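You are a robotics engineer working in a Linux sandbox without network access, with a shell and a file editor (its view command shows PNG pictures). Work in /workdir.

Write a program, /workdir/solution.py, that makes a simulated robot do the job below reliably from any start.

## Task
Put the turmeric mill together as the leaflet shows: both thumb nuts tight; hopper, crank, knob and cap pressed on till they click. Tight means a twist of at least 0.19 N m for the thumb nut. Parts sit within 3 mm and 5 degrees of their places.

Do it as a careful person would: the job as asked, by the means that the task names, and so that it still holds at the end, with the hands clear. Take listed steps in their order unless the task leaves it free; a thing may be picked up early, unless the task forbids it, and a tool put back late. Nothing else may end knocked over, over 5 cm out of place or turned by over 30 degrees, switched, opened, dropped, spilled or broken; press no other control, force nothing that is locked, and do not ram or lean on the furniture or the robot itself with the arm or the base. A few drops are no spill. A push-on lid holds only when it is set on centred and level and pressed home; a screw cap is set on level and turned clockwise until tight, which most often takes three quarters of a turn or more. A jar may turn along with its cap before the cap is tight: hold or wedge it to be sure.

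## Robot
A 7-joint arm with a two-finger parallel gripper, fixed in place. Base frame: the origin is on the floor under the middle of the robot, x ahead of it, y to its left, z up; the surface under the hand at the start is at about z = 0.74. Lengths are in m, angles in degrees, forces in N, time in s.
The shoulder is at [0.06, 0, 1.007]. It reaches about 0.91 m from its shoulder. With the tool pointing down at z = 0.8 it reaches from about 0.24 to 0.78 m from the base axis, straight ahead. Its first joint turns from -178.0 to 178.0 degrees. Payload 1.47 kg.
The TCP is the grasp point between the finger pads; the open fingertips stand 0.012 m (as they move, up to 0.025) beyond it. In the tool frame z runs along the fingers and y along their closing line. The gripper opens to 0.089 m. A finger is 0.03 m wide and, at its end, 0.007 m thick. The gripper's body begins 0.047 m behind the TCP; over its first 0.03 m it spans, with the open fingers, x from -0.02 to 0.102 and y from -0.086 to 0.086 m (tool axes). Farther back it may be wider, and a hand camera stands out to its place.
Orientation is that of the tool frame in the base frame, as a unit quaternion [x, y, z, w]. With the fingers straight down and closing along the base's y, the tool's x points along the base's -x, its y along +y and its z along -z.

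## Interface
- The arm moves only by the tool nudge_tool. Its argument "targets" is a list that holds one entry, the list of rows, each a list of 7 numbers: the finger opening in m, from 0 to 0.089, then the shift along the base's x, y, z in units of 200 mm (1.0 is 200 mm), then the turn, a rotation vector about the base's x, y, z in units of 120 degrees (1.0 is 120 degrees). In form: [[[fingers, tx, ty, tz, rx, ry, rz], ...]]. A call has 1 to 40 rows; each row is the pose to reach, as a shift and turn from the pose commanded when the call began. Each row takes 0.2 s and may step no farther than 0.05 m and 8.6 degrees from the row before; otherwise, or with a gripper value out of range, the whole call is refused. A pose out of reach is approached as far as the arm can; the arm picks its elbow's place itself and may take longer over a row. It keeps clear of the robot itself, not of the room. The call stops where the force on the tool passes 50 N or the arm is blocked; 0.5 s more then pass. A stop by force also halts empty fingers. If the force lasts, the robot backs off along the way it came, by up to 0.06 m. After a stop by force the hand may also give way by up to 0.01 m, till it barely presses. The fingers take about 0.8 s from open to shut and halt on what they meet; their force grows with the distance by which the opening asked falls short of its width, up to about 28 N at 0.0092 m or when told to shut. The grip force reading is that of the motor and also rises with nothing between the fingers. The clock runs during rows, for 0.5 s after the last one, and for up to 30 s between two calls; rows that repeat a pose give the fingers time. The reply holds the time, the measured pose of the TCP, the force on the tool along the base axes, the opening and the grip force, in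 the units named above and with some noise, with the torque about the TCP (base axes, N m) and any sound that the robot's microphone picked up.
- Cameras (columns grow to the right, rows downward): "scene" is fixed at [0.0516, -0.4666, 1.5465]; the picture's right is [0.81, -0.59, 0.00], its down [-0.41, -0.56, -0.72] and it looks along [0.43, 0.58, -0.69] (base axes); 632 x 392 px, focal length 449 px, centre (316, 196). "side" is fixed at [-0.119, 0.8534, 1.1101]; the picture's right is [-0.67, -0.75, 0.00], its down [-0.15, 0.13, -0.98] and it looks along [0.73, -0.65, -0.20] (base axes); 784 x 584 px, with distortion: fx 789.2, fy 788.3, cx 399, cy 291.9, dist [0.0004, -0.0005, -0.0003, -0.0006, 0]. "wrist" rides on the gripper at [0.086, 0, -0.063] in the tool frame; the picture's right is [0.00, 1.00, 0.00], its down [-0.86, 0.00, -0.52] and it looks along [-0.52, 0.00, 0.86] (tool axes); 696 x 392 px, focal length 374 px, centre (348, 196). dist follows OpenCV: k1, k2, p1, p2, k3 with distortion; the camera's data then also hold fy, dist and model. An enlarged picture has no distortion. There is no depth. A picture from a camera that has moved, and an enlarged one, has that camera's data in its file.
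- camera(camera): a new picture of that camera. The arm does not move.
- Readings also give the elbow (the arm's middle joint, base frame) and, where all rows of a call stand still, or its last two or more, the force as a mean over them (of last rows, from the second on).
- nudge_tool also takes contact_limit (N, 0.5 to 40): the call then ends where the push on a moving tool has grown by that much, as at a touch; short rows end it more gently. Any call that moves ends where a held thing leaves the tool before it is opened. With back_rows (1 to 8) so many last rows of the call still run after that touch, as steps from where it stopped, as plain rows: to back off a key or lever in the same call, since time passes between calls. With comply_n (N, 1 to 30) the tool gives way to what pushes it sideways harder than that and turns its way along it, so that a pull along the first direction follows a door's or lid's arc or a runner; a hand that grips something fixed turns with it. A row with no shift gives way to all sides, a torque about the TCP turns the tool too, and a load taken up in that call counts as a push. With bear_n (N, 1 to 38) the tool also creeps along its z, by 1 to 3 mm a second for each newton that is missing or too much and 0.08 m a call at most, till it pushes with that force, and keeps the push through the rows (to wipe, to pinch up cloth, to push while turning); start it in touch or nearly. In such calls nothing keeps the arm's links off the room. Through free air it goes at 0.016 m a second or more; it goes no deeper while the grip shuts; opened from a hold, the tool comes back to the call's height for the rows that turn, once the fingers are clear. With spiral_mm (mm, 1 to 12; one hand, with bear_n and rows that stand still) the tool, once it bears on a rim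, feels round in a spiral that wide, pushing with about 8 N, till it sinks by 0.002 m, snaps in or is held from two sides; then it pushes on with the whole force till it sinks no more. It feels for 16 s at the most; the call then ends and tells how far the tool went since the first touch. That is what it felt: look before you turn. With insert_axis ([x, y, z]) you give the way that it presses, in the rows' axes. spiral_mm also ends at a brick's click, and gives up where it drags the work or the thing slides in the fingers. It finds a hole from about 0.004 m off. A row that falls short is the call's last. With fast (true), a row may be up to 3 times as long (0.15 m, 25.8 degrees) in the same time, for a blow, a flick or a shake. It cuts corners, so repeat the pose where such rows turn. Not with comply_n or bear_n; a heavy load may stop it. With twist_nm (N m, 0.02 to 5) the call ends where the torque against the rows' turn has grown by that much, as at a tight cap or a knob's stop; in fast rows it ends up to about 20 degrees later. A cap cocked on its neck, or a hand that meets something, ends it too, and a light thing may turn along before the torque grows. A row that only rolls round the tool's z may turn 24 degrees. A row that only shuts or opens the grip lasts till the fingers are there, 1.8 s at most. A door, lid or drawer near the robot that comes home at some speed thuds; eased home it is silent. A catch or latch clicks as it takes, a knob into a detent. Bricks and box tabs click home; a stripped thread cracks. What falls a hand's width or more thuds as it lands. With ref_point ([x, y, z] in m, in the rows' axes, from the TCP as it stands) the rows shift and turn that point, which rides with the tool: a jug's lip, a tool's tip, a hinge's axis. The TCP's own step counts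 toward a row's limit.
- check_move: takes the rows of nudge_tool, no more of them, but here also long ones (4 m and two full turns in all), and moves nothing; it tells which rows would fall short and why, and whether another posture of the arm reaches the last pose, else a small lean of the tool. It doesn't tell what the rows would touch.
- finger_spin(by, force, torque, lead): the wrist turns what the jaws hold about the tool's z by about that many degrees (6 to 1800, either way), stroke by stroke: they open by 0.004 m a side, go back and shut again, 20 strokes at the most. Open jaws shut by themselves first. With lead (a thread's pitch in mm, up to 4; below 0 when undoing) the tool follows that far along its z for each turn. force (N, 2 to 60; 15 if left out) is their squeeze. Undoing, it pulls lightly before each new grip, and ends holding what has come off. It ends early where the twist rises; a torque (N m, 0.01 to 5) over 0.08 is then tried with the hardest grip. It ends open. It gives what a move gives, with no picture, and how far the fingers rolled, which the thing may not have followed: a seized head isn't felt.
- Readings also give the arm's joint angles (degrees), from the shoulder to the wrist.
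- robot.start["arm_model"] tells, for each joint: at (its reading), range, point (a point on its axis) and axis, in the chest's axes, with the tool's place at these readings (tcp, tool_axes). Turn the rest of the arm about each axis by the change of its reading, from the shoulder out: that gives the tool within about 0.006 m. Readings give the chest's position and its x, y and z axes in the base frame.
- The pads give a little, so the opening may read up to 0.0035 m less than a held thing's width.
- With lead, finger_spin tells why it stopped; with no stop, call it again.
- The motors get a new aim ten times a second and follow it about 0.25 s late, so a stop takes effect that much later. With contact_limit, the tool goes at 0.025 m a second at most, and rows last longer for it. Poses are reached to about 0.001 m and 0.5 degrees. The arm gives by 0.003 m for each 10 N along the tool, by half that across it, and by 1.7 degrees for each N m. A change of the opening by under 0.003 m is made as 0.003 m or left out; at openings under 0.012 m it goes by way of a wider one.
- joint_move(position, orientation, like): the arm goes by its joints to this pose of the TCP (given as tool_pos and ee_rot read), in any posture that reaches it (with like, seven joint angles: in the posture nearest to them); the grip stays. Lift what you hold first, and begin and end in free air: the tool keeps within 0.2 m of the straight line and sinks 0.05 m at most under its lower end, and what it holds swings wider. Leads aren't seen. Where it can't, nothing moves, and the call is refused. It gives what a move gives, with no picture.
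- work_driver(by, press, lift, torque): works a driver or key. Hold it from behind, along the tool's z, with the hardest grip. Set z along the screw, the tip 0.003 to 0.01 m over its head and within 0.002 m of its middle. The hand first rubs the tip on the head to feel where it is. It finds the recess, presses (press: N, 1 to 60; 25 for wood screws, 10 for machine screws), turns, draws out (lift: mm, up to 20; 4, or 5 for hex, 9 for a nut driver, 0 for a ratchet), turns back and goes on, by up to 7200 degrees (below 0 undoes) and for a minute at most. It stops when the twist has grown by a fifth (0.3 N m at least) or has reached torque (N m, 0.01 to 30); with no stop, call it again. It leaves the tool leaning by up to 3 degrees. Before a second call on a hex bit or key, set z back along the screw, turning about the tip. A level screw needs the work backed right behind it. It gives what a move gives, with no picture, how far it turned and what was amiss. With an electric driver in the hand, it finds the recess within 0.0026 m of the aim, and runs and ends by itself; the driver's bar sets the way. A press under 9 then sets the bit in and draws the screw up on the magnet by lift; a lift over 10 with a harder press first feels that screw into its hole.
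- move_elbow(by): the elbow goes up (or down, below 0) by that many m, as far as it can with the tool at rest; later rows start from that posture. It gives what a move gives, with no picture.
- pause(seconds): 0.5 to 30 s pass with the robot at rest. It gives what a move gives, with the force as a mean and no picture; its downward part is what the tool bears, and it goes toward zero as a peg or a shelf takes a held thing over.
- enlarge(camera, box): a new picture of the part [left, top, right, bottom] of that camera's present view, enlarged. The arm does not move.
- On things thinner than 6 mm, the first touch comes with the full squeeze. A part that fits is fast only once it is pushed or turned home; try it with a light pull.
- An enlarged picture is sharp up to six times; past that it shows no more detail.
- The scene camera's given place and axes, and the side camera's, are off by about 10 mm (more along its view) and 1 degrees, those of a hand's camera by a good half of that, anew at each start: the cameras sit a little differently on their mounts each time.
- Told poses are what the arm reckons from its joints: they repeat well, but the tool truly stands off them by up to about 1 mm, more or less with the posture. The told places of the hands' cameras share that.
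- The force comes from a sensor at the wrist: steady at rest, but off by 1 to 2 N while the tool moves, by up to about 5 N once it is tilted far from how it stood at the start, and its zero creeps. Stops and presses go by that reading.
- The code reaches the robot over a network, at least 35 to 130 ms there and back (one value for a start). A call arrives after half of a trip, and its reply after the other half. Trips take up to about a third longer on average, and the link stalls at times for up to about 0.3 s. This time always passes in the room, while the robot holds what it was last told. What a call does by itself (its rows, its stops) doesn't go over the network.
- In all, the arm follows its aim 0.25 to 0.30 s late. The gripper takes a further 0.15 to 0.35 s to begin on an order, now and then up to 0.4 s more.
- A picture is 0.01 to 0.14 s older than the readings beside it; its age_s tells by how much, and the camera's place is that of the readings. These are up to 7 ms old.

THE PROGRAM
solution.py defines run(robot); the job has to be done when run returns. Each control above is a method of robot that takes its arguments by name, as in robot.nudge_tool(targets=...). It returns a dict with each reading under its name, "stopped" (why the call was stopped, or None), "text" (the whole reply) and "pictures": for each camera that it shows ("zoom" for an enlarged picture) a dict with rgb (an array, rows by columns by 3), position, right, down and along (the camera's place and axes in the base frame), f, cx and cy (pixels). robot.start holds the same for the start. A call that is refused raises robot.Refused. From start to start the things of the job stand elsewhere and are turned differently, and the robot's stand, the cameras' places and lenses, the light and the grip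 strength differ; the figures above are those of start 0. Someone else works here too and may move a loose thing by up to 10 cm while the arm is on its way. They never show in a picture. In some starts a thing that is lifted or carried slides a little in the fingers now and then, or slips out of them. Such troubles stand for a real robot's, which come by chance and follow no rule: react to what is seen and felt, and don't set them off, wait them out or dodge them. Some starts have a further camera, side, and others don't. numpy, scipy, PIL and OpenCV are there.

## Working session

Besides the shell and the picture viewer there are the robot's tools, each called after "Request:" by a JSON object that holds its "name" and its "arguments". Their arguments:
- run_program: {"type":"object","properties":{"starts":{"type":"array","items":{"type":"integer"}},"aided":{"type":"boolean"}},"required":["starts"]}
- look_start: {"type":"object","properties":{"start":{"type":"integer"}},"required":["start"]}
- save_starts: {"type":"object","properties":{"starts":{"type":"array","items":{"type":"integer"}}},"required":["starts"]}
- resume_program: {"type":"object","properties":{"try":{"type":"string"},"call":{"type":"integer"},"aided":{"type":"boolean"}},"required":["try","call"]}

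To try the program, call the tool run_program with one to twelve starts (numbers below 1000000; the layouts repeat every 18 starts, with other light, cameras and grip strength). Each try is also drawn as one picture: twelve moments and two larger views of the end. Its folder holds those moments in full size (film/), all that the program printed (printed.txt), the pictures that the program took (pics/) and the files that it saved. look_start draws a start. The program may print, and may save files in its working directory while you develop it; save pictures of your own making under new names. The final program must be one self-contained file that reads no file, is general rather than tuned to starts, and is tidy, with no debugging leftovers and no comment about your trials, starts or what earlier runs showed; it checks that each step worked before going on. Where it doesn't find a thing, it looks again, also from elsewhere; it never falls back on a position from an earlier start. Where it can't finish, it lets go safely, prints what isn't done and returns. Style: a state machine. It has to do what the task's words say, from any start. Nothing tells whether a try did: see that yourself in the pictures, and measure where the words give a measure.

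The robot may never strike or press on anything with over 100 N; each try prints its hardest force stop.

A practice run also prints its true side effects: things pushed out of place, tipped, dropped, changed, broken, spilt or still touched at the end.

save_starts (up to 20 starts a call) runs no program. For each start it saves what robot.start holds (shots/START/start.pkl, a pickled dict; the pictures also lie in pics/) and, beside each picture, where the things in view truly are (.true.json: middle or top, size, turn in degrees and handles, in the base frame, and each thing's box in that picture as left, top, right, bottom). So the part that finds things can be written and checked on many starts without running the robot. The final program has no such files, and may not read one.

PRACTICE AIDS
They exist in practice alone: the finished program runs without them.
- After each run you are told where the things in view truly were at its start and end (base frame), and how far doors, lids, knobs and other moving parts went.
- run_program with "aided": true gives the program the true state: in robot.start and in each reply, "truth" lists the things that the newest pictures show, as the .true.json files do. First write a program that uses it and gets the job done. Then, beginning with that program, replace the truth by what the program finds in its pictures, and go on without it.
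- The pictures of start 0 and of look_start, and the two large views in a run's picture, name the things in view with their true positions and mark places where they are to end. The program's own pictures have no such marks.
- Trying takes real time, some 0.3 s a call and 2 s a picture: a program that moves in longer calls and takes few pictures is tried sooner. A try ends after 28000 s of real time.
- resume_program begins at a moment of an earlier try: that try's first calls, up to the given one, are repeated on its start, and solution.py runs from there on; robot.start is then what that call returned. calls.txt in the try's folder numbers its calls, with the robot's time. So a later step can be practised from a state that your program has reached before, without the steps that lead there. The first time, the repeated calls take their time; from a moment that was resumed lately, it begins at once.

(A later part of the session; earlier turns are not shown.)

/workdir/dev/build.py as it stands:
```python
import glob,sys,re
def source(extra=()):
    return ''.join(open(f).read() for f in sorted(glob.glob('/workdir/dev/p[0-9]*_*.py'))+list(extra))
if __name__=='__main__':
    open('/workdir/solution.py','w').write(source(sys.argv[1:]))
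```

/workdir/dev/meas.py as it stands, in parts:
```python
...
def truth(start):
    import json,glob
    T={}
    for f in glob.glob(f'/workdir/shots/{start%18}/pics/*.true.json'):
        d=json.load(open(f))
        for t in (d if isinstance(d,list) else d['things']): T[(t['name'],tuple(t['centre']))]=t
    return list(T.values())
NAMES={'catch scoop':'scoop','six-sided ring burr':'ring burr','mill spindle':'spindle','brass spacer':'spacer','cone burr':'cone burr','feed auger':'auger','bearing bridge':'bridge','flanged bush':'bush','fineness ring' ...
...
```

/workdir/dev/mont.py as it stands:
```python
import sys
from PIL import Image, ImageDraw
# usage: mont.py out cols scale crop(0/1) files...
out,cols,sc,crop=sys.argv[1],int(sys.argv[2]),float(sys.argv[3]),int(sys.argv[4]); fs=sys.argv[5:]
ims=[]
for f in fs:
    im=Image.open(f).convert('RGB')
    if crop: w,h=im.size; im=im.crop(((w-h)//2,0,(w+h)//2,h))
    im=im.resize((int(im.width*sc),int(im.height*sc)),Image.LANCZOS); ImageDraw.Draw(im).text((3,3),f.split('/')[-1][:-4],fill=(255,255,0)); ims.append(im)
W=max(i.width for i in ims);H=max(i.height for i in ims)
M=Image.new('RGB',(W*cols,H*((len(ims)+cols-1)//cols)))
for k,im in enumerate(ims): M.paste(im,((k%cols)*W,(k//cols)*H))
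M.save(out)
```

View /workdir/start0/pics/000_scene.png

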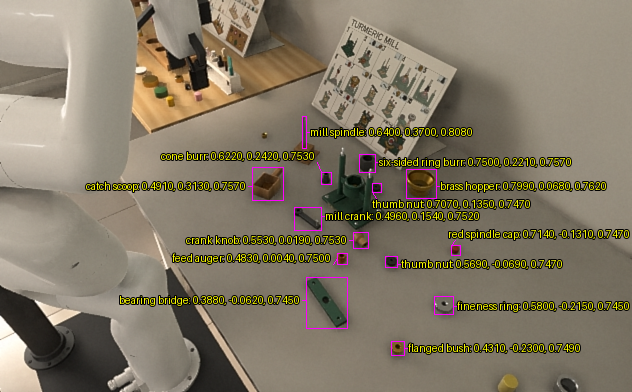

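View /workdir/pics/lf0.png

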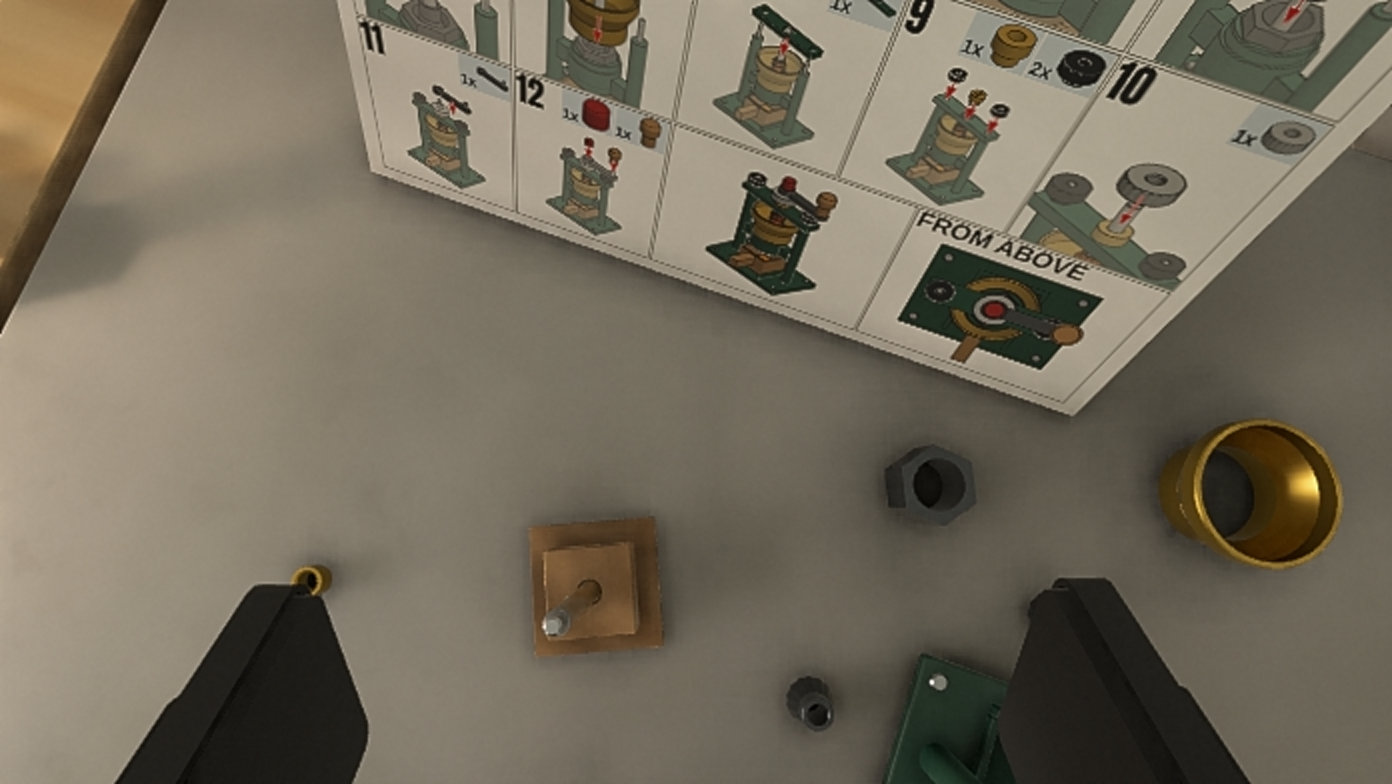

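```bash
cd /workdir && ls runs/015_start0 | head -100 | tr '\n' ' '; cut -c1-230 runs/015_start0/log.txt | head -150
```

```text
calls.txt film film.png log.txt pics printed.txt s001_ring_burr_hover.jpg s002_ring_burr_hand.jpg s003_ring_burr_hand.jpg s004_ring_burr_mill.jpg s005_ring_burr_after.jpg s006_scoop_hover.jpg s007_scoop_hand.jpg s008_scoop_hand.jpg s009_scoop_mill.jpg s010_scoop_after.jpg s011_spindle_hover.jpg s012_spindle_hand.jpg s013_spindle_hand.jpg s014_spindle_mill.jpg s015_spindle_after.jpg s016_spacer_hover.jpg s017_spacer_hand.jpg s018_spacer_hand.jpg s019_spacer_mill.jpg s020_spacer_mate.jpg s021_spacer_after.jpg s022_cone_burr_hover.jpg s023_cone_burr_hand.jpg s024_cone_burr_hand.jpg s025_cone_burr_mill.jpg s026_cone_burr_mate.jpg s027_cone_burr_after.jpg s028_auger_hover.jpg s029_auger_hand.jpg s030_auger_hand.jpg s031_auger_mill.jpg s032_auger_mate.jpg s033_auger_after.jpg s034_hopper_hover.jpg s035_hopper_hand.jpg s036_hopper_hand.jpg s037_hopper_mill.jpg s038_hopper_after.jpg s039_hopper_pressed.jpg s040_bridge_hover.jpg s041_bridge_hand.jpg s042_bridge_hand.jpg s043_bridge_mill.jpg s044_bridge_after.jpg s045_bush_hover.jpg s046_bush_hand.jpg s047_bush_hand.jpg s048_bush_mill.jpg s049_bush_mate.jpg s050_bush_after.jpg s051_thumb_nut_hover.jpg s052_thumb_nut_hand.jpg s053_thumb_nut_hover.jpg s054_thumb_nut_hand.jpg s055_thumb_nut_hand.jpg s056_thumb_nut_mill.jpg s057_thumb_nut_stuck.jpg s058_thumb_nut_stuck.jpg s059_thumb_nut_stuck.jpg s060_thumb_nut_after.jpg s061_thumb_nut_hover.jpg s062_thumb_nut_hand.jpg s063_thumb_nut_hand.jpg s064_thumb_nut_mill.jpg s065_thumb_nut_stuck.jpg s066_thumb_nut_stuck.jpg s067_thumb_nut_after.jpg s068_fineness_ring_hover.jpg s069_fineness_ring_hand.jpg s070_fineness_ring_hand.jpg s071_fineness_ring_mill.jpg s072_fineness_ring_mate.jpg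 s073_fineness_ring_after.jpg s074_crank_hover.jpg s075_crank_hand.jpg s076_crank_hand.jpg s077_crank_mill.jpg s078_crank_mate.jpg s079_crank_after.jpg s080_crank_pressed.jpg s081_cap_hover.jpg s082_cap_hand.jpg s083_cap_hand.jpg s084_cap_mill.jpg s085_cap_mate.jpg s086_cap_stuck.jpg s087_cap_after.jpg s088_cap_pressed.jpg s089_knob_hover.jpg s090_knob_hand.jpg s091_knob_hover.jpg s092_knob_hand.jpg s093_knob_hand.jpg s094_knob_mill.jpg ring burr grip 150 10 30 room 1.52
  found [ 0.06 -0.99  0.21] [ 0.   0.  -0.3] 0.93
   down t 9.1 [-97.1 133.6  26.5] F [-0.3  0.5  0.2] w 52.0 0.0 | None  
   shut t 10.7 [-95.9 131.1   0.2] F [-0.2  0.6  0.2] w 36.0 27.7 | None  
   lifted t 12.0 [-96.1 131.8  40.5] F [-0.1  0.4 -1.2] w 36.0 27.8 | None  
  inhand [-0.24  0.12 -0.17] [-0.    0.21  0.01] 0.87
   hover t 18.7 [  0.4  -0.2 102.3] F [ 0.3  0.4 -1.7] w 36.0 27.7 | None  
  inhand [ 0.14 -0.28  0.41] [ 0.04  0.06 -0.01] 0.93
  mill [-0.15 -0.12  0.09] -89.96 0.71
   above t 20.3 [ 0.1 -0.8 91. ] F [-0.6  0.  -1.6] w 36.0 28.3 | None  
   in t 22.1 [-0.3 -0.6 66.4] F [-0.3  0.1 -1.2] w 36.0 28.0 | None  
   open t 23.6 [-0.3 -0.5 66.7] F [0.  0.2 0.3] w 43.5 0.1 | None  
   up t 24.8 [ -3.   -1.4 122.9] F [0.1 0.2 0. ] w 43.5 0.1 | None  
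scoop grip 270 15 270 room 11.65
  found [ 0.43 -0.51 -0.37] [ 0.    0.   -0.08] 0.49
   down t 35.3 [-201.  -101.3   15.6] F [-0.2  0.1 -0.1] w 29.6 0.2 | None  
   shut t 36.7 [-179.5 -145.5   -0.4] F [-0.2  0.4 -0.1] w 14.1 27.9 | None  
   lifted t 38.0 [-179.5 -145.4   40.1] F [-0.3  0.2 -0.1] w 14.1 28.2 | None  
  inhand [-0.49 -0.09  1.47] [-0.32 -1.38 -0.34] 0.61
   hover t 46.8 [ -0.1 -85.2  29.6] F [-0.4  0.4 -0.3] w 14.1 27.8 | None  
  inhand [ 0.62 -0.64 -0.3 ] [2.14 0.32 1.01] 0.57
  mill [0. 0. 0.] -90.0 0.0
   slid t 49.4 [  0.9 -70.2  11.6] F [-1.6  0.2  0.2] w 14.1 27.6 | stopped in row 2: the force on the tool changed by as much as was asked; the commanded pose now lies on the row's line, as far along as the tool got  
   down t 50.5 [  0.6 -70.5   9.1] F [-1.   0.2  0.4] w 14.1 28.2 | None  
   open t 51.9 [  0.6 -70.5   9.1] F [-0.2  0.2  0.3] w 22.1 0.1 | None  
   up t 53.2 [   0.7 -120.5   55.5] F [-0.4  0.2  0.1] w 22.1 0.0 | None  
spindle grip 210 0 0 room 29.1
  found [ 0.97 -0.38 -0.02] [ 0.19  0.01 -0.  ] 0.77
   down t 64.5 [-245.1   21.4   89.8] F [0.1 0.4 0.1] w 25.9 0.1 | None  
   shut t 66.2 [-245.6   22.     4. ] F [ 0.3 -0.2  0.4] w 9.9 28.1 | None  
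   lifted t 67.4 [-245.6   22.3   43.9] F [-0.2  0.3 -0.4] w 9.9 27.8 | None  
  inhand [-1.08 -0.52 -0.03] [ 0.21 -0.5  -0.01] 0.86
   hover t 73.5 [  0.5   0.1 109.6] F [-0.5  0.1 -0.7] w 9.9 27.7 | None  
  inhand [-0.45  0.25  0.  ] [-0.23 -0.25  0.01] 0.77
  mill [-0.31 -0.13  0.16] -89.98 0.71
   above t 74.9 [-0.4 -0.7 98.9] F [-0.4 -0.1 -0.1] w 9.9 27.8 | None  
   in t 77.5 [ 0.3 -0.3 56. ] F [-0.1  0.1 -0.5] w 9.9 27.7 | None  
   open t 79.0 [ 0.3 -0.3 56.2] F [0.  0.4 0.2] w 17.6 0.1 | None  
   up t 80.2 [  0.2   0.2 171.9] F [-0.3  0.5  0.2] w 17.6 0.0 | None  
spacer grip 225 10 0 room 5.11
  found [ 0.72 -0.15  0.15] [0. 0. 0.] 0.93
   down t 90.8 [-389.7  -23.3    5. ] F [-0.2  0.2  0.4] w 31.7 0.0 | None  
   shut t 92.4 [-387.7  -25.3    0.1] F [-0.3  0.3  0.2] w 16.0 28.1 | None  
   lifted t 93.7 [-387.6  -25.2   40.1] F [-0.3  0.2 -0.3] w 16.0 27.8 | None  
  inhand [-0.5  -0.37 -0.16] [-0.01 -2.21  0.  ] 0.83
   hover t 99.8 [  0.  -0. 199.] F [-0.2  0.3 -0.2] w 16.0 28.3 | None  
  inhand [-0.02  0.3   0.04] [-0.4   0.32 -0.15] 0.84
  mill [ 0.12 -0.15  0.03] -89.92 0.69
  mate [-0.02 -0.01 56.09] [ -0.07  -0.25 185.09] 0.91
   above t 101.3 [ -0.4  -0.4 188. ] F [0.  0.4 0. ] w 16.0 28.2 | None  
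   in t 105.0 [  0.3  -0.  120. ] F [-0.1  0.3 -0.3] w 16.0 28.6 | None  
   open t 107.0 [  0.3  -0.1 120.1] F [-0.2  0.2  0.1] w 24.0 0.0 | None  
   up t 108.4 [ -2.9   0.5 201.1] F [-0.6  0.   0.1] w 24.0 0.1 | None  
cone burr grip 225 0 0 room 4.9
  found [ 0.42 -0.28 -0.11] [0. 0. 0.] 0.87
   down t 118.7 [-117.7    3.6   17.2] F [-0.5  0.4 -0.1] w 32.0 0.0 | None  
   shut t 120.3 [-117.5    3.5   -0.1] F [-0.3  0.4  0.1] w 16.0 27.5 | None  
   lifted t 121.5 [-117.5    2.9   39.6] F [-0.5 -0.2 -0.5] w 16.0 28.2 | None  
  inhand [-0.03 -0.14  0.07] [-0.14  0.46 -0.  ] 0.87
   hover t 126.8 [  0.1  -0.1 198.7] F [-0.3 -0.1 -0.6] w 16.0 27.5 | None  
  inhand [ 0.01  0.04 -0.05] [-0.23 -0.07  0.  ] 0.89
  mill [-0.09  0.15  0.18] -89.93 0.76
  mate [-0.03  0.1  56.11] [  0.27   0.   185.11] 0.81
   above t 128.3 [  0.1  -0.5 187.9] F [ 0.3 -0.1 -0.6] w 16.0 28.0 | None  
   in t 132.6 [  0.3  -0.3 105.3] F [-0.4 -0.1 -0.5] w 16.0 27.7 | None  
   open t 133.8 [  0.2  -0.2 105.6] F [-0.5 -0.2  0.2] w 24.0 0.0 | None  
   up t 135.3 [ -0.1   0.  196.9] F [-0.3  0.2 -0.2] w 24.0 0.0 | None  
auger grip 180 0 0 room 7.56
  found [ 0.49 -0.36 -0.15] [0. 0. 0.] 0.66
   down t 145.9 [ 120.8 -136.     3. ] F [-0.4  0.4 -0.1] w 36.8 0.1 | None  
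   shut t 147.6 [ 120.8 -135.4   -0.2] F [ 0.1  0.1 -0.2] w 20.8 27.2 | None  
   lifted t 148.8 [ 120.5 -135.6   39.7] F [-0.5  0.1 -0.2] w 20.8 27.7 | None  
  inhand [ 0.05 -0.63 -0.3 ] [0.97 0.17 0.01] 0.76
   hover t 154.6 [ -0.2  -0.  199.1] F [-0.4 -0.4 -0.1] w 20.8 27.9 | None  
  inhand [ 0.33 -0.12 -0.29] [ 0.07  0.08 -0.  ] 0.74
  mill [-0.15  0.11  0.15] -89.94 0.73
  mate [-0.03  0.14 56.16] [  0.17  -0.15 185.16] 0.87
   above t 156.1 [  0.5  -0.6 188.8] F [-0.4  0.1  0.1] w 20.8 28.2 | None  
   in t 159.8 [  0.2  -0.  119. ] F [-1.  -0.2  0.1] w 20.8 27.9 | None  
   open t 161.2 [  0.2  -0.1 119.2] F [-0.9  0.2  0.2] w 28.8 0.0 | None  
   up t 162.7 [  0.8   0.5 197.7] F [-0.6  0.1  0.1] w 28.8 0.1 | None  
hopper grip 180 10 0 room 8.98
  found [ 0.55 -0.84 -0.11] [0. 0. 0.] 0.75
   down t 173.9 [ 57.  182.7  41.5] F [-0.6 -0.2  0.6] w 88.8 0.1 | None  
   shut t 175.6 [ 57.3 180.6  -0.1] F [ 0.  -0.3  0.8] w 73.9 27.3 | None  
   lifted t 176.9 [ 56.8 180.5  39.9] F [-0.5 -0.1 -1.2] w 73.9 27.7 | None  
  inhand [-0.44 -0.18  0.03] [-0.04 -0.57 -0.  ] 0.72
   hover t 183.7 [ -0.5   0.4 199.1] F [-0.5  0.1 -0.9] w 73.9 28.0 | None  
  inhand [-0.45 -0.17 -0.42] [ 0.12 -0.17  0.03] 0.68
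  mill [-0.26 -0.1   0.31] -89.98 0.68
   above t 185.2 [  0.2  -0.2 188.1] F [-0.8 -0.1 -0.8] w 73.9 28.2 | None  
   in t 190.1 [-0.  -0.2 88.4] F [-0.5  0.2 -0.7] w 73.9 28.3 | None  
   open t 191.5 [-0.  -0.1 88.4] F [-0.2  0.4  0. ] w 82.4 0.2 | None  
   up t 192.9 [ -2.9   0.  200.5] F [-0.1 -0.1 -0.1] w 82.4 0.0 | None  
   touch t 200.4 [ -0.2   0.3 125.4] F [-0.6  0.   1. ] w 64.3 0.2 | stopped in row 8: the force on the tool changed by as much as was asked; the commanded pose now lies on the row's line, as far along as the tool got  
   press t 203.6 [ -0.2   2.7 123.6] F [-12.8  -4.2  38.8] w 65.9 17.7 | None {'heard': 'snap'} 
   touch t 206.8 [ -0.2   1.9 124.3] F [-0.4 -0.1  0. ] w 63.7 0.1 | stopped in row 3: the held thing left the tool; the commanded pose is now the measured one  
bridge grip 0 0 0 room 8.98
  found [ 0.45 -0.98 -0.14] [ 0.    0.   -0.21] 0.64
   down t 219.8 [ 187.1 -230.7    3.4] F [-0.4  0.3  0.2] w 41.6 0.0 | None  
   shut t 221.4 [ 187.1 -230.9   -0.1] F [-1.3  0.6  1.8] w 25.9 28.0 | None  
   lifted t 222.6 [ 187.3 -231.1   39.3] F [-0.3 -0.1 -0.4] w 13.6 0.0 | stopped in row 3: the held thing left the tool; the commanded pose is now the measured one  
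  inhand [0.32 0.03 0.05] [-0.07 -0.01 -0.06] 0.14
   hover t 230.4 [ -0.2  -0.7 198.6] F [-0.6  0.1  0.1] w 13.6 0.0 | None  
  inhand [-0.1  -0.04  0.  ] [ 0.05  0.06 -0.36] 0.29
  mill [-0.23 -0.05  0.45] -90.0 0.73
   above t 231.8 [ -0.1  -0.1 188.5] F [-0.8  0.5 -0.1] w 13.6 0.0 | None  
   in t 234.8 [ -0.1   0.  134.3] F [-0.6  0.1 -0.2] w 13.6 0.1 | None  
   open t 236.3 [ -0.1   0.  134.3] F [-0.6  0.1 -0.3] w 33.6 0.0 | None  
   up t 237.5 [  0.1   0.1 197.3] F [-0.4 -0.3 -0.1] w 33.6 0.0 | None  
bush grip 150 0 0 room 2.02
  found [ 0.69 -0.17 -0.67] [0. 0. 0.] 0.91
   down t 247.8 [ 354.4 -187.4   10.3] F [-0.4  0.3 -0.1] w 38.7 0.1 | None  
   shut t 249.2 [ 354.4 -187.2   -0.7] F [-0.7  0.4 -0.2] w 22.1 28.0 | None  
   lifted t 250.5 [ 354.5 -187.3   39.8] F [-0.4 -0.2 -0.4] w 22.1 27.9 | None  
  inhand [-0.84 -0.4   0.45] [-0.06 -0.44  0.01] 0.86
   hover t 256.3 [  0.   -0.4 198.9] F [-0.7  0.2 -0.5] w 22.1 27.9 | None  
  inhand [-0.18  0.27  0.12] [-0.09 -0.4   0.  ] 0.85
  mill [-0.14  0.01  0.04] -90.03 0.72
  mate [-0.03  0.14 56.23] [  0.08  -0.15 185.23] 0.9
   above t 258.0 [  0.1  -0.4 187.6] F [-0.7  0.1 -0.3] w 22.1 28.6 | None  
   in t 261.0 [ -0.1  -0.5 134.9] F [-0.7  0.3 -0.1] w 22.1 27.5 | None  
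   open t 262.5 [  0.3   0.3 135.1] F [-0.3 -0.1  0. ] w 30.7 0.1 | None  
   up t 263.7 [ -0.9  -0.2 197.5] F [-0.7  0.2  0.1] w 30.7 0.0 | None  
thumb nut grip 120 0 0 room 6.24
shift to [ 0.68 -0.03  0.74] 0 315 20
  found [ 1.43 -1.28 -0.16] [0. 0. 0.] 0.75
   down t 274.1 [-12.5  86.3  11.9] F [-0.6 -0.3 -0.1] w 40.8 0.0 | None  
   shut t 275.7 [-9.4 89.4 -0.2] F [-0.4 -0.4  0.2] w 25.9 27.7 | None  
   lifted t 277.0 [-10.2  89.2  39.7] F [-0.5 -0.1  0.1] w 25.9 27.4 | None  
  inhand [ 0.81 -0.09  0.68] [-0.82  3.22 -0.33] 0.86
   set down t 284.2 [156.7  60.1  -0.4] F [-0.1 -0.4  1.8] w 25.9 27.9 | None  
thumb nut grip 120 0 0 room 6.24
  found [-0.77  1.17 -0.24] [0. 0. 0.] 0.65
   down t 297.9 [155.8  59.5   6. ] F [-0.4 -0.2  0.2] w 41.6 0.0 | None  
   shut t 299.4 [155.5  59.4  -0.2] F [-0.4  0.1  0.6] w 25.6 27.9 | None  
   lifted t 300.6 [155.6  59.3  40.2] F [-0.6 -0.1 -0.3] w 25.6 27.9 | None  
  inhand [-0.03 -0.05  0.18] [-0.03  1.75 -0.  ] 0.9
   hover t 307.8 [-49.6  -0.4 172. ] F [-0.4  0.2  0. ] w 25.6 27.4 | None  
  inhand [ 0.19 -0.04  0.07] [-0.05  0.11  0.  ] 0.88
  mill [-0.08  0.34  0.6 ] -89.96 0.66
   above t 309.2 [-50.4   0.2 161.5] F [-0.5 -0.3  0.3] w 25.6 27.5 | None  
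   in t 310.7 [-50.   -0.  155.5] F [-0.4 -0.4  0. ] w 25.6 27.7 | stopped in row 4: the force on the tool changed by as much as was asked; the commanded pose now lies on the row's line, as far along as the tool got  
   spiral t 313.4 [-49.5  -0.6 149. ] F [-0.6 -0.4  0.9] w 25.6 27.7 | stopped in row 3: it sank and bears again, or is held from two sides; the commanded pose is now the measured one {'the tool went since the first touch': [-0.00
   in t 314.5 [-49.5  -0.5 149. ] F [-0.6 -0.2  0.9] w 25.6 28.0 | stopped in row 2: the force on the tool changed by as much as was asked; the commanded pose now lies on the row's line, as far along as the tool got  
   spiral t 320.8 [-49.6  -0.4 148.7] F [-0.6  0.1  0.1] w 25.3 27.7 | stopped in row 3: it sank and bears again, or is held from two sides; the commanded pose is now the measured one {'the tool went since the first touch': [-0.00
   in t 321.9 [-49.6  -0.5 148.6] F [-0.2 -0.3  0. ] w 25.3 27.7 | stopped in row 2: the force on the tool changed by as much as was asked; the commanded pose now lies on the row's line, as far along as the tool got  
   spiral t 333.1 [-49.7  -0.5 146.8] F [0.1 0.1 0.1] w 24.8 27.8 | stopped in row 3: it sank and bears again, or is held from two sides; the commanded pose is now the measured one {'the tool went since the first touch': [-0.0002,
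   spin t 398.9 [-49.5  -0.8 143.3] F [-0.2 -0.3 -0.1] w 37.1 0.1 | None {'fingers rolled': 1150.0, 'strokes': 7} 
   spin t 461.5 [-49.9  -0.2 140.7] F [-0.2 -0.2  0. ] w 36.0 0.1 | None {'fingers rolled': 880.0, 'strokes': 6} 
```

```bash
cd /workdir && python3 dev/mont.py pics/m1.png 4 0.6 0 runs/015_start0/s007*.jpg runs/015_start0/s009*.jpg runs/015_start0/s010*.jpg runs/015_start0/s019*.jpg runs/015_start0/s020*.jpg runs/015_start0/s037*.jpg runs/015_start0/s056*.jpg runs/015_start0/s077*.jpg runs/015_start0/s079*.jpg runs/015_start0/s084*.jpg runs/015_start0/s089*.jpg runs/015_start0/s094*.jpg; tail -n +150 runs/015_start0/log.txt | cut -c1-200
```

```text
   spin t 461.5 [-49.9  -0.2 140.7] F [-0.2 -0.2  0. ] w 36.0 0.1 | None {'fingers rolled': 880.0, 'strokes': 6} 
   spin t 486.7 [-50.   -0.2 140.2] F [-0.3 -0.1  0.5] w 36.0 0.1 | the twist at the wrist rose to the torque asked for {'fingers rolled': 139.0, 'strokes': 3} 
   open t 487.7 [-50.   -0.2 140.2] F [0.  0.  0.2] w 33.3 0.1 | None  
   up t 489.0 [-50.1  -0.6 176.3] F [-0.2 -0.4  0.1] w 33.3 0.0 | None  
thumb nut grip 120 0 0 room 6.24
  found [ 0.27  0.72 -0.49] [0. 0. 0.] 0.69
   down t 499.1 [191.4 -49.3   5.8] F [-0.2  0.2  0.6] w 41.3 0.0 | None  
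   shut t 500.6 [192.1 -49.   -0.5] F [0.2 0.1 0.7] w 25.6 27.8 | None  
   lifted t 501.8 [192.5 -48.8  39.5] F [-0.4 -0.4  0.2] w 25.6 28.0 | None  
  inhand [ 0.18 -0.06  0.13] [-0.08  1.63 -0.01] 0.91
   hover t 508.8 [ 49.2   0.4 171.5] F [ 0.1 -0.3  0.4] w 25.6 27.6 | None  
  inhand [-0.64 -0.07 -0.13] [-0.43  0.14  0.01] 0.9
  mill [-0.31 -0.36  0.34] -90.03 0.66
   above t 510.2 [ 49.7  -0.2 161.2] F [ 0.1 -0.2  0.1] w 25.6 28.6 | None  
   in t 511.6 [ 50.2  -0.3 156.5] F [-0.7 -0.5  0.6] w 25.6 28.0 | stopped in row 4: the force on the tool changed by as much as was asked; the commanded pose now lies on the row's line, as far along 
   spiral t 516.0 [ 51.4  -0.7 149.4] F [-0.2 -0.2  0.5] w 25.6 28.3 | stopped in row 3: it sank and bears again, or is held from two sides; the commanded pose is now the measured one {'the tool went 
   in t 517.2 [ 51.4  -0.7 149.4] F [-0.4  0.   0.8] w 25.6 27.7 | stopped in row 3: the force on the tool changed by as much as was asked; the commanded pose now lies on the row's line, as far along 
   spiral t 531.3 [ 51.7  -0.4 147.4] F [-0.8  0.1  0.8] w 24.0 27.6 | stopped in row 3: it sank and bears again, or is held from two sides; the commanded pose is now the measured one {'the tool went 
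   in t 532.4 [ 51.9  -0.4 147.3] F [0.  0.  0.3] w 24.0 27.8 | stopped in row 2: the force on the tool changed by as much as was asked; the commanded pose now lies on the row's line, as far along as 
   spin t 599.9 [ 50.2  -1.5 143.5] F [-0.4 -0.2 -0.1] w 37.1 0.1 | None {'fingers rolled': 1170.0, 'strokes': 7} 
   spin t 661.5 [ 50.5  -1.2 141.8] F [-0.1 -0.1  0. ] w 36.0 0.1 | None {'fingers rolled': 880.0, 'strokes': 6} 
   spin t 684.5 [ 50.9  -0.  141.1] F [-0.4  0.1  0.1] w 36.0 0.0 | the twist at the wrist rose to the torque asked for {'fingers rolled': 85.0, 'strokes': 3} 
   open t 685.5 [ 50.9  -0.  141.1] F [-0.5  0.1  0. ] w 33.3 0.1 | None  
   up t 686.8 [ 50.    0.  176.7] F [-0.9  0.   0. ] w 33.3 0.2 | None  
fineness ring grip 165 0 0 room 8.46
  found [ 0.79 -1.23  0.63] [0. 0. 0.] 0.67
   down t 697.2 [340.6 -38.4   4.5] F [-0.4 -0.2  0.2] w 51.2 0.0 | None  
   shut t 698.8 [340.7 -38.2   0.6] F [-0.5 -0.1  0.1] w 35.5 28.1 | None  
   lifted t 700.1 [340.6 -38.6  40.6] F [-0.2  0.1 -0.9] w 35.5 27.8 | None  
  inhand [ 0.78 -0.11  0.05] [-0.02  0.04  0.01] 0.75
   hover t 706.1 [ -0.1   0.1 198.2] F [-0.1  0.1 -1.1] w 35.5 28.0 | None  
  inhand [-0.77 -0.08 -0.59] [ 0.03 -0.47  0.01] 0.72
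  mill [0.01 0.27 0.15] -90.02 0.71
  mate [-0.04  0.15 56.26] [  0.37  -0.31 185.26] 0.89
   above t 707.7 [ -0.5  -0.3 188.3] F [-0.2  0.1 -0.8] w 35.5 27.9 | None  
   in t 710.1 [ -0.6  -0.3 152.9] F [-0.2 -0.3 -0.8] w 35.5 27.8 | None  
   open t 711.6 [ -0.6  -0.2 153.2] F [-0.5 -0.2  0.1] w 42.9 0.1 | None  
   up t 712.8 [  0.5   0.3 197.5] F [-0.4  0.6 -0.4] w 42.9 0.1 | None  
crank grip 0 0 0 room 2.11
  found [ 0.3  -0.44  0.05] [0.   0.   0.46] 0.65
   down t 723.8 [ -60.6 -127.1    3.1] F [-0.2  0.3 -0.3] w 38.1 0.1 | None  
   shut t 725.5 [ -60.5 -127.4    0.1] F [-0.5  0.3 -0.2] w 22.1 27.7 | None  
   lifted t 726.7 [ -59.8 -126.9   40.3] F [-0.3  0.1 -1.4] w 22.1 28.2 | None  
  inhand [-0.44 -0.32  0.02] [-0.22  1.25 -0.02] 0.84
   hover t 731.8 [ -0.1  -0.1 199.2] F [-0.1  0.2 -1.1] w 22.1 28.3 | None  
  inhand [0.29 0.14 0.22] [-0.13  0.67 -0.02] 0.78
  mill [-0.16  0.32  0.15] -90.03 0.73
  mate [-0.03  0.15 56.29] [  0.33  -0.06 185.29] 0.82
   above t 733.4 [ -0.2  -0.3 188. ] F [-0.1  0.2 -0.9] w 22.1 27.8 | None  
   in t 735.2 [  0.5   0.2 165.1] F [ 0.4 -0.8  1.1] w 22.1 27.9 | None  
   bear t 737.5 [ -1.7   3.1 164.2] F [-1.2 -0.1 18.9] w 22.1 27.7 | None  
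   open t 739.7 [ -1.7   2.4 164.5] F [-0.1 -0.1 -0.4] w 30.4 0.2 | None  
   up t 741.0 [ -0.5  -0.5 182.4] F [-0.3  0.1 -0.2] w 30.4 0.0 | None  
   touch t 748.2 [ -0.6   0.4 177.4] F [-0.5  0.4  0.9] w 12.5 0.1 | stopped in row 8: the force on the tool changed by as much as was asked; the commanded pose now lies on the row's line, as far alon
   press t 750.8 [ -2.2   7.9 176.1] F [-2.3 -0.3 38.6] w 11.2 6.9 | None {'heard': 'snap'} 
   touch t 753.7 [ -0.9   4.6 176.5] F [-0.9  0.4  2.7] w 11.5 0.0 | stopped in row 3: the force on the tool changed by as much as was asked; the commanded pose now lies on the row's line, as far alon
cap grip 165 0 0 room 3.34
  found [-0.03 -0.21 -0.22] [0. 0. 0.] 0.66
   down t 765.4 [255.6  95.3   3.3] F [-0.1  0.1  0.2] w 33.6 0.1 | None  
   shut t 767.0 [255.5  95.   -0.2] F [0.  0.1 0.3] w 17.6 27.6 | None  
   lifted t 768.3 [255.5  94.6  39.5] F [-0.9  0.2 -0.1] w 17.6 28.4 | None  
  inhand [-1.13 -0.13 -0.03] [-0.33 -3.47  0.02] 0.68
   hover t 774.0 [ -0.1   0.3 199.1] F [-0.5  0.3 -0.2] w 17.6 27.8 | None  
  inhand [0.1  0.06 0.04] [ 0.08 -0.37  0.  ] 0.72
  mill [-0.01  0.03  0.25] -89.98 0.63
  mate [-0.05  0.11 56.3 ] [  0.72   1.3  185.29] 0.36
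   above t 775.6 [  0.7   1.5 188.4] F [-0.5  0.5  0. ] w 17.6 27.7 | None  
   in t 777.1 [  0.4   3.3 185.1] F [-0.2  0.5  0.6] w 17.6 28.0 | stopped in row 4: the force on the tool changed by as much as was asked; the commanded pose now lies on the row's line, as far along 
   spiral t 794.5 [  1.1   2.3 184.7] F [-0.3 -0.1  7.8] w 17.6 27.3 | None {'the tool went since the first touch': [-0.0024, -0.0003, -0.0002]} 
   in t 795.7 [ -1.9   1.4 176. ] F [-0.6  1.4  7.7] w 17.6 27.7 | None  
   bear t 797.9 [ -2.7   4.6 172.6] F [-1.6  2.2 19.9] w 17.6 27.9 | None  
   open t 800.2 [ -4.    3.9 173.3] F [-0.1  0.3  0.1] w 26.4 0.1 | None {'heard': 'thud, thud'} 
   up t 801.5 [ -0.9  -0.1 189.9] F [-0.2  0.3 -0.1] w 26.4 0.1 | None  
   touch t 808.5 [  0.3   0.5 187.6] F [-0.7  0.2 -0.1] w 0.0 20.4 | None  
   press t 811.2 [ -2.3   9.9 184. ] F [-0.5  0.7 37.8] w 0.0 19.9 | None  
   touch t 813.9 [ -0.3  -1.9 185.1] F [ 0.4 -0.4 17.1] w 0.0 20.8 | None  
knob grip 360.0 -35 90 room 9.3
  found [-0.5  -2.28  0.02] [-0.   -0.    0.65] 0.18
   down t 825.9 [102.2 -65.8  16.9] F [-0.3 -0.3  0.1] w 42.4 0.0 | None  
   shut t 827.5 [ 88.5 -64.8  13. ] F [-0.4 -0.1  0.4] w 24.8 25.4 | None  
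   lifted t 828.8 [ 89.1 -64.7  53.3] F [-0.4  0.3 -0.3] w 24.8 24.9 | None  
  inhand [-0.28 -0.57 -0.12] [ 0.53  0.18 -0.36] 0.27
SETBACK the arm was stopped on its way (stopped in row 7: the held thing left the tool; the commanded pose is now the measured one)
truth [{'name': 'crank knob', 'centre': [0.513, 0.074, 0.753], 'size': [0.026, 0.026, 0.038], 'yaw': -179.0, 'tilt': 90, 'foot_top_z': [0.735, 0.771]}, {'name': 'crank knob', 'centre': [0.513, 0.074, 
knob grip 360.0 -35 90 room 9.3
  found [-0.96  0.18  0.01] [-0.    0.   -3.37] 0.12
   down t 846.7 [  48.6 -101.1   44.6] F [-0.3  0.5  0.1] w 41.9 0.1 | stopped in row 2: the force on the tool changed by as much as was asked; the commanded pose now lies on the row's line, as far al
   shut t 848.3 [ 49.9 -87.9  13. ] F [-0.2  0.6  0.9] w 14.1 0.0 | None  
   lifted t 849.5 [ 49.5 -88.2  53.4] F [ 0.1  0.4 -0.3] w 14.1 0.1 | None  
  inhand [ 0.28 -0.22  0.37] [ 0.24 -0.79 -0.15] 0.18
   hover t 859.2 [ 66.4  -0.1 202. ] F [-0.3  0.1 -0.2] w 14.1 0.1 | None  
  inhand [0. 0. 0.] [0.01 0.   0.01] 0.0
  mill [ 0.15  0.12 -0.21] -90.05 0.72
  mate [ -0.13  -0.23 164.23] [ 65.74  -4.26 188.43] 0.46
   above t 860.9 [ 65.4  -4.3 190.9] F [-0.3  0.1  0.2] w 14.1 0.0 | None  
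   in t 862.5 [ 65.5  -4.  171.6] F [-0.6  0.3 -0.1] w 14.1 0.1 | None  
   bear t 864.8 [ 65.6  -4.7 123.7] F [-0.4  0.4  0.3] w 14.1 0.1 | None  
   open t 866.2 [ 65.4  -4.6 123.8] F [-0.4  0.3  0.1] w 33.9 0.1 | None  
   up t 867.6 [ 65.  -35.9 209. ] F [-0.3  0.1  0.1] w 33.9 0.0 | None  
   touch t 876.5 [ 66.    0.2 206.7] F [-0.3  0.1  0.5] w 0.0 22.1 | None  
   press t 879.2 [ 70.2   6.4 179.1] F [-6.5 -5.3 35.1] w 0.0 22.0 | None  
   touch t 883.9 [ 61.3  -5.1 194.3] F [-0.4  0.3 -0.3] w 0.0 22.2 | None  
```

View /workdir/pics/m1.png

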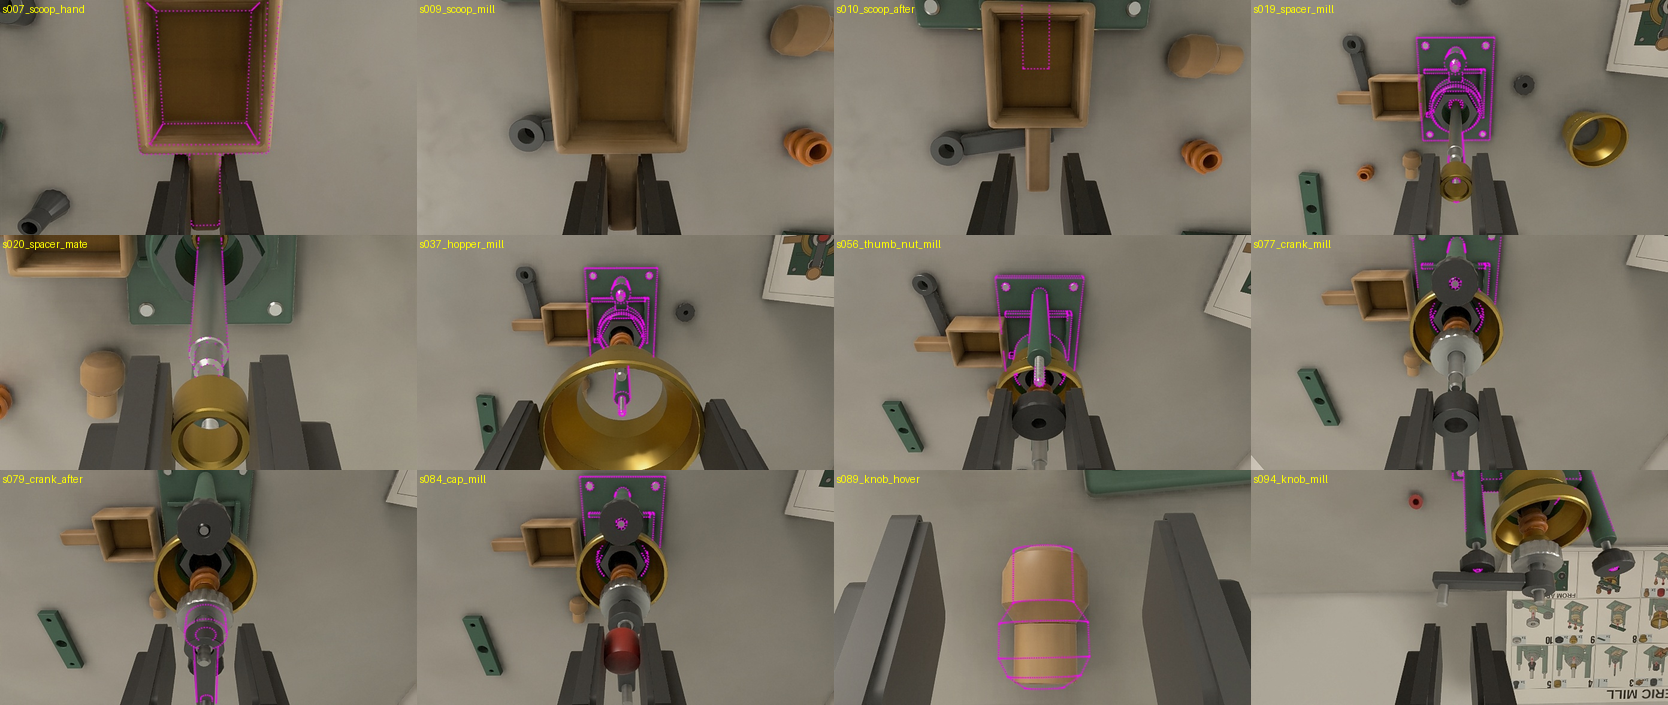

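View /workdir/pics/scenes0.png

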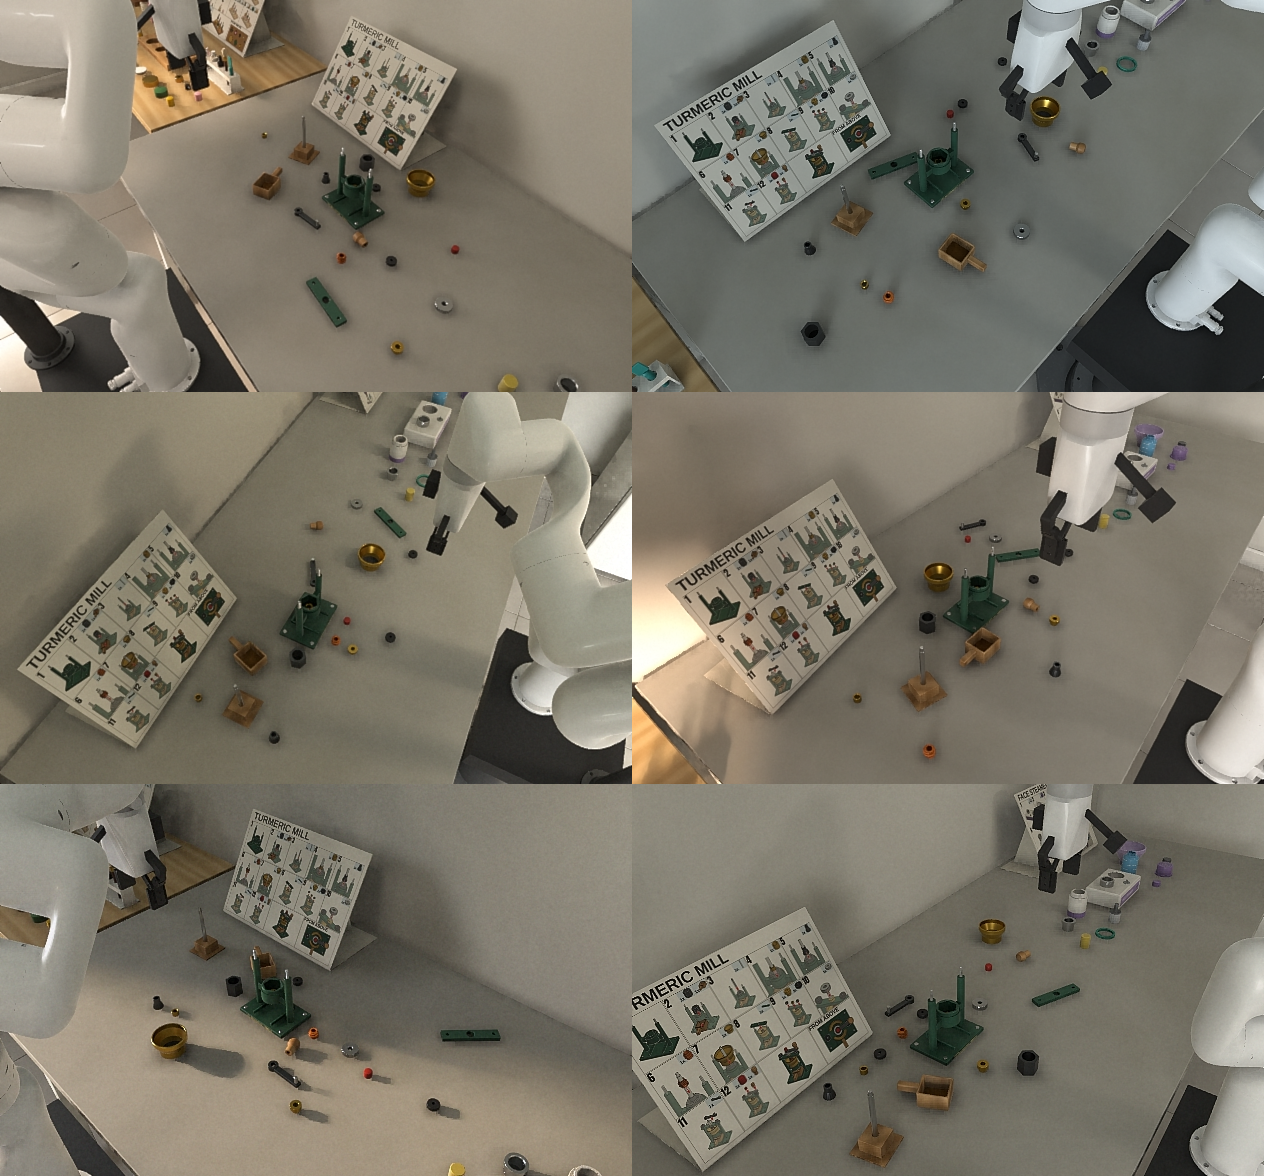

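```bash
cd /workdir && cat > /tmp/a.py <<'E'
exec(open('/workdir/dev/meas.py').read())
import collections
near=collections.defaultdict(list)
for s in range(18):
    T=truth(s); P=[t for t in T if t['name'] in NAMES]; O=[t for t in T if t['name'] not in NAMES]
    z=[round(t['foot_top_z'][0],3) for t in P if t['name'] in('brass hopper','bearing bridge')]
    for o in O:
        d=min(np.hypot(o['centre'][0]-p['centre'][0],o['centre'][1]-p['centre'][1]) for p in P)
        if d<.2: near[o['name'],tuple(o['size'])].append(round(d,2))
    print(s,len(P),z[:1],end='; ')
print()
for k,v in near.items(): print(k,sorted(v)[:5])
E
python3 /tmp/a.py
```

```text
0 15 [0.74]; 1 15 [0.74]; 2 15 [0.74]; 3 15 [0.74]; 4 15 [0.74]; 5 15 [0.74]; 6 15 [0.74]; 7 15 [0.74]; 8 15 [0.74]; 9 15 [0.74]; 10 15 [0.74]; 11 15 [0.74]; 12 15 [0.74]; 13 15 [0.74]; 14 15 [0.74]; 15 15 [0.74]; 16 15 [0.74]; 17 15 [0.74]; 
('spindle holder', (0.068, 0.068, 0.03)) [np.float64(0.0), np.float64(0.0), np.float64(0.0), np.float64(0.0)]
('lemon scent wick', (0.025, 0.025, 0.036)) [np.float64(0.12)]
```

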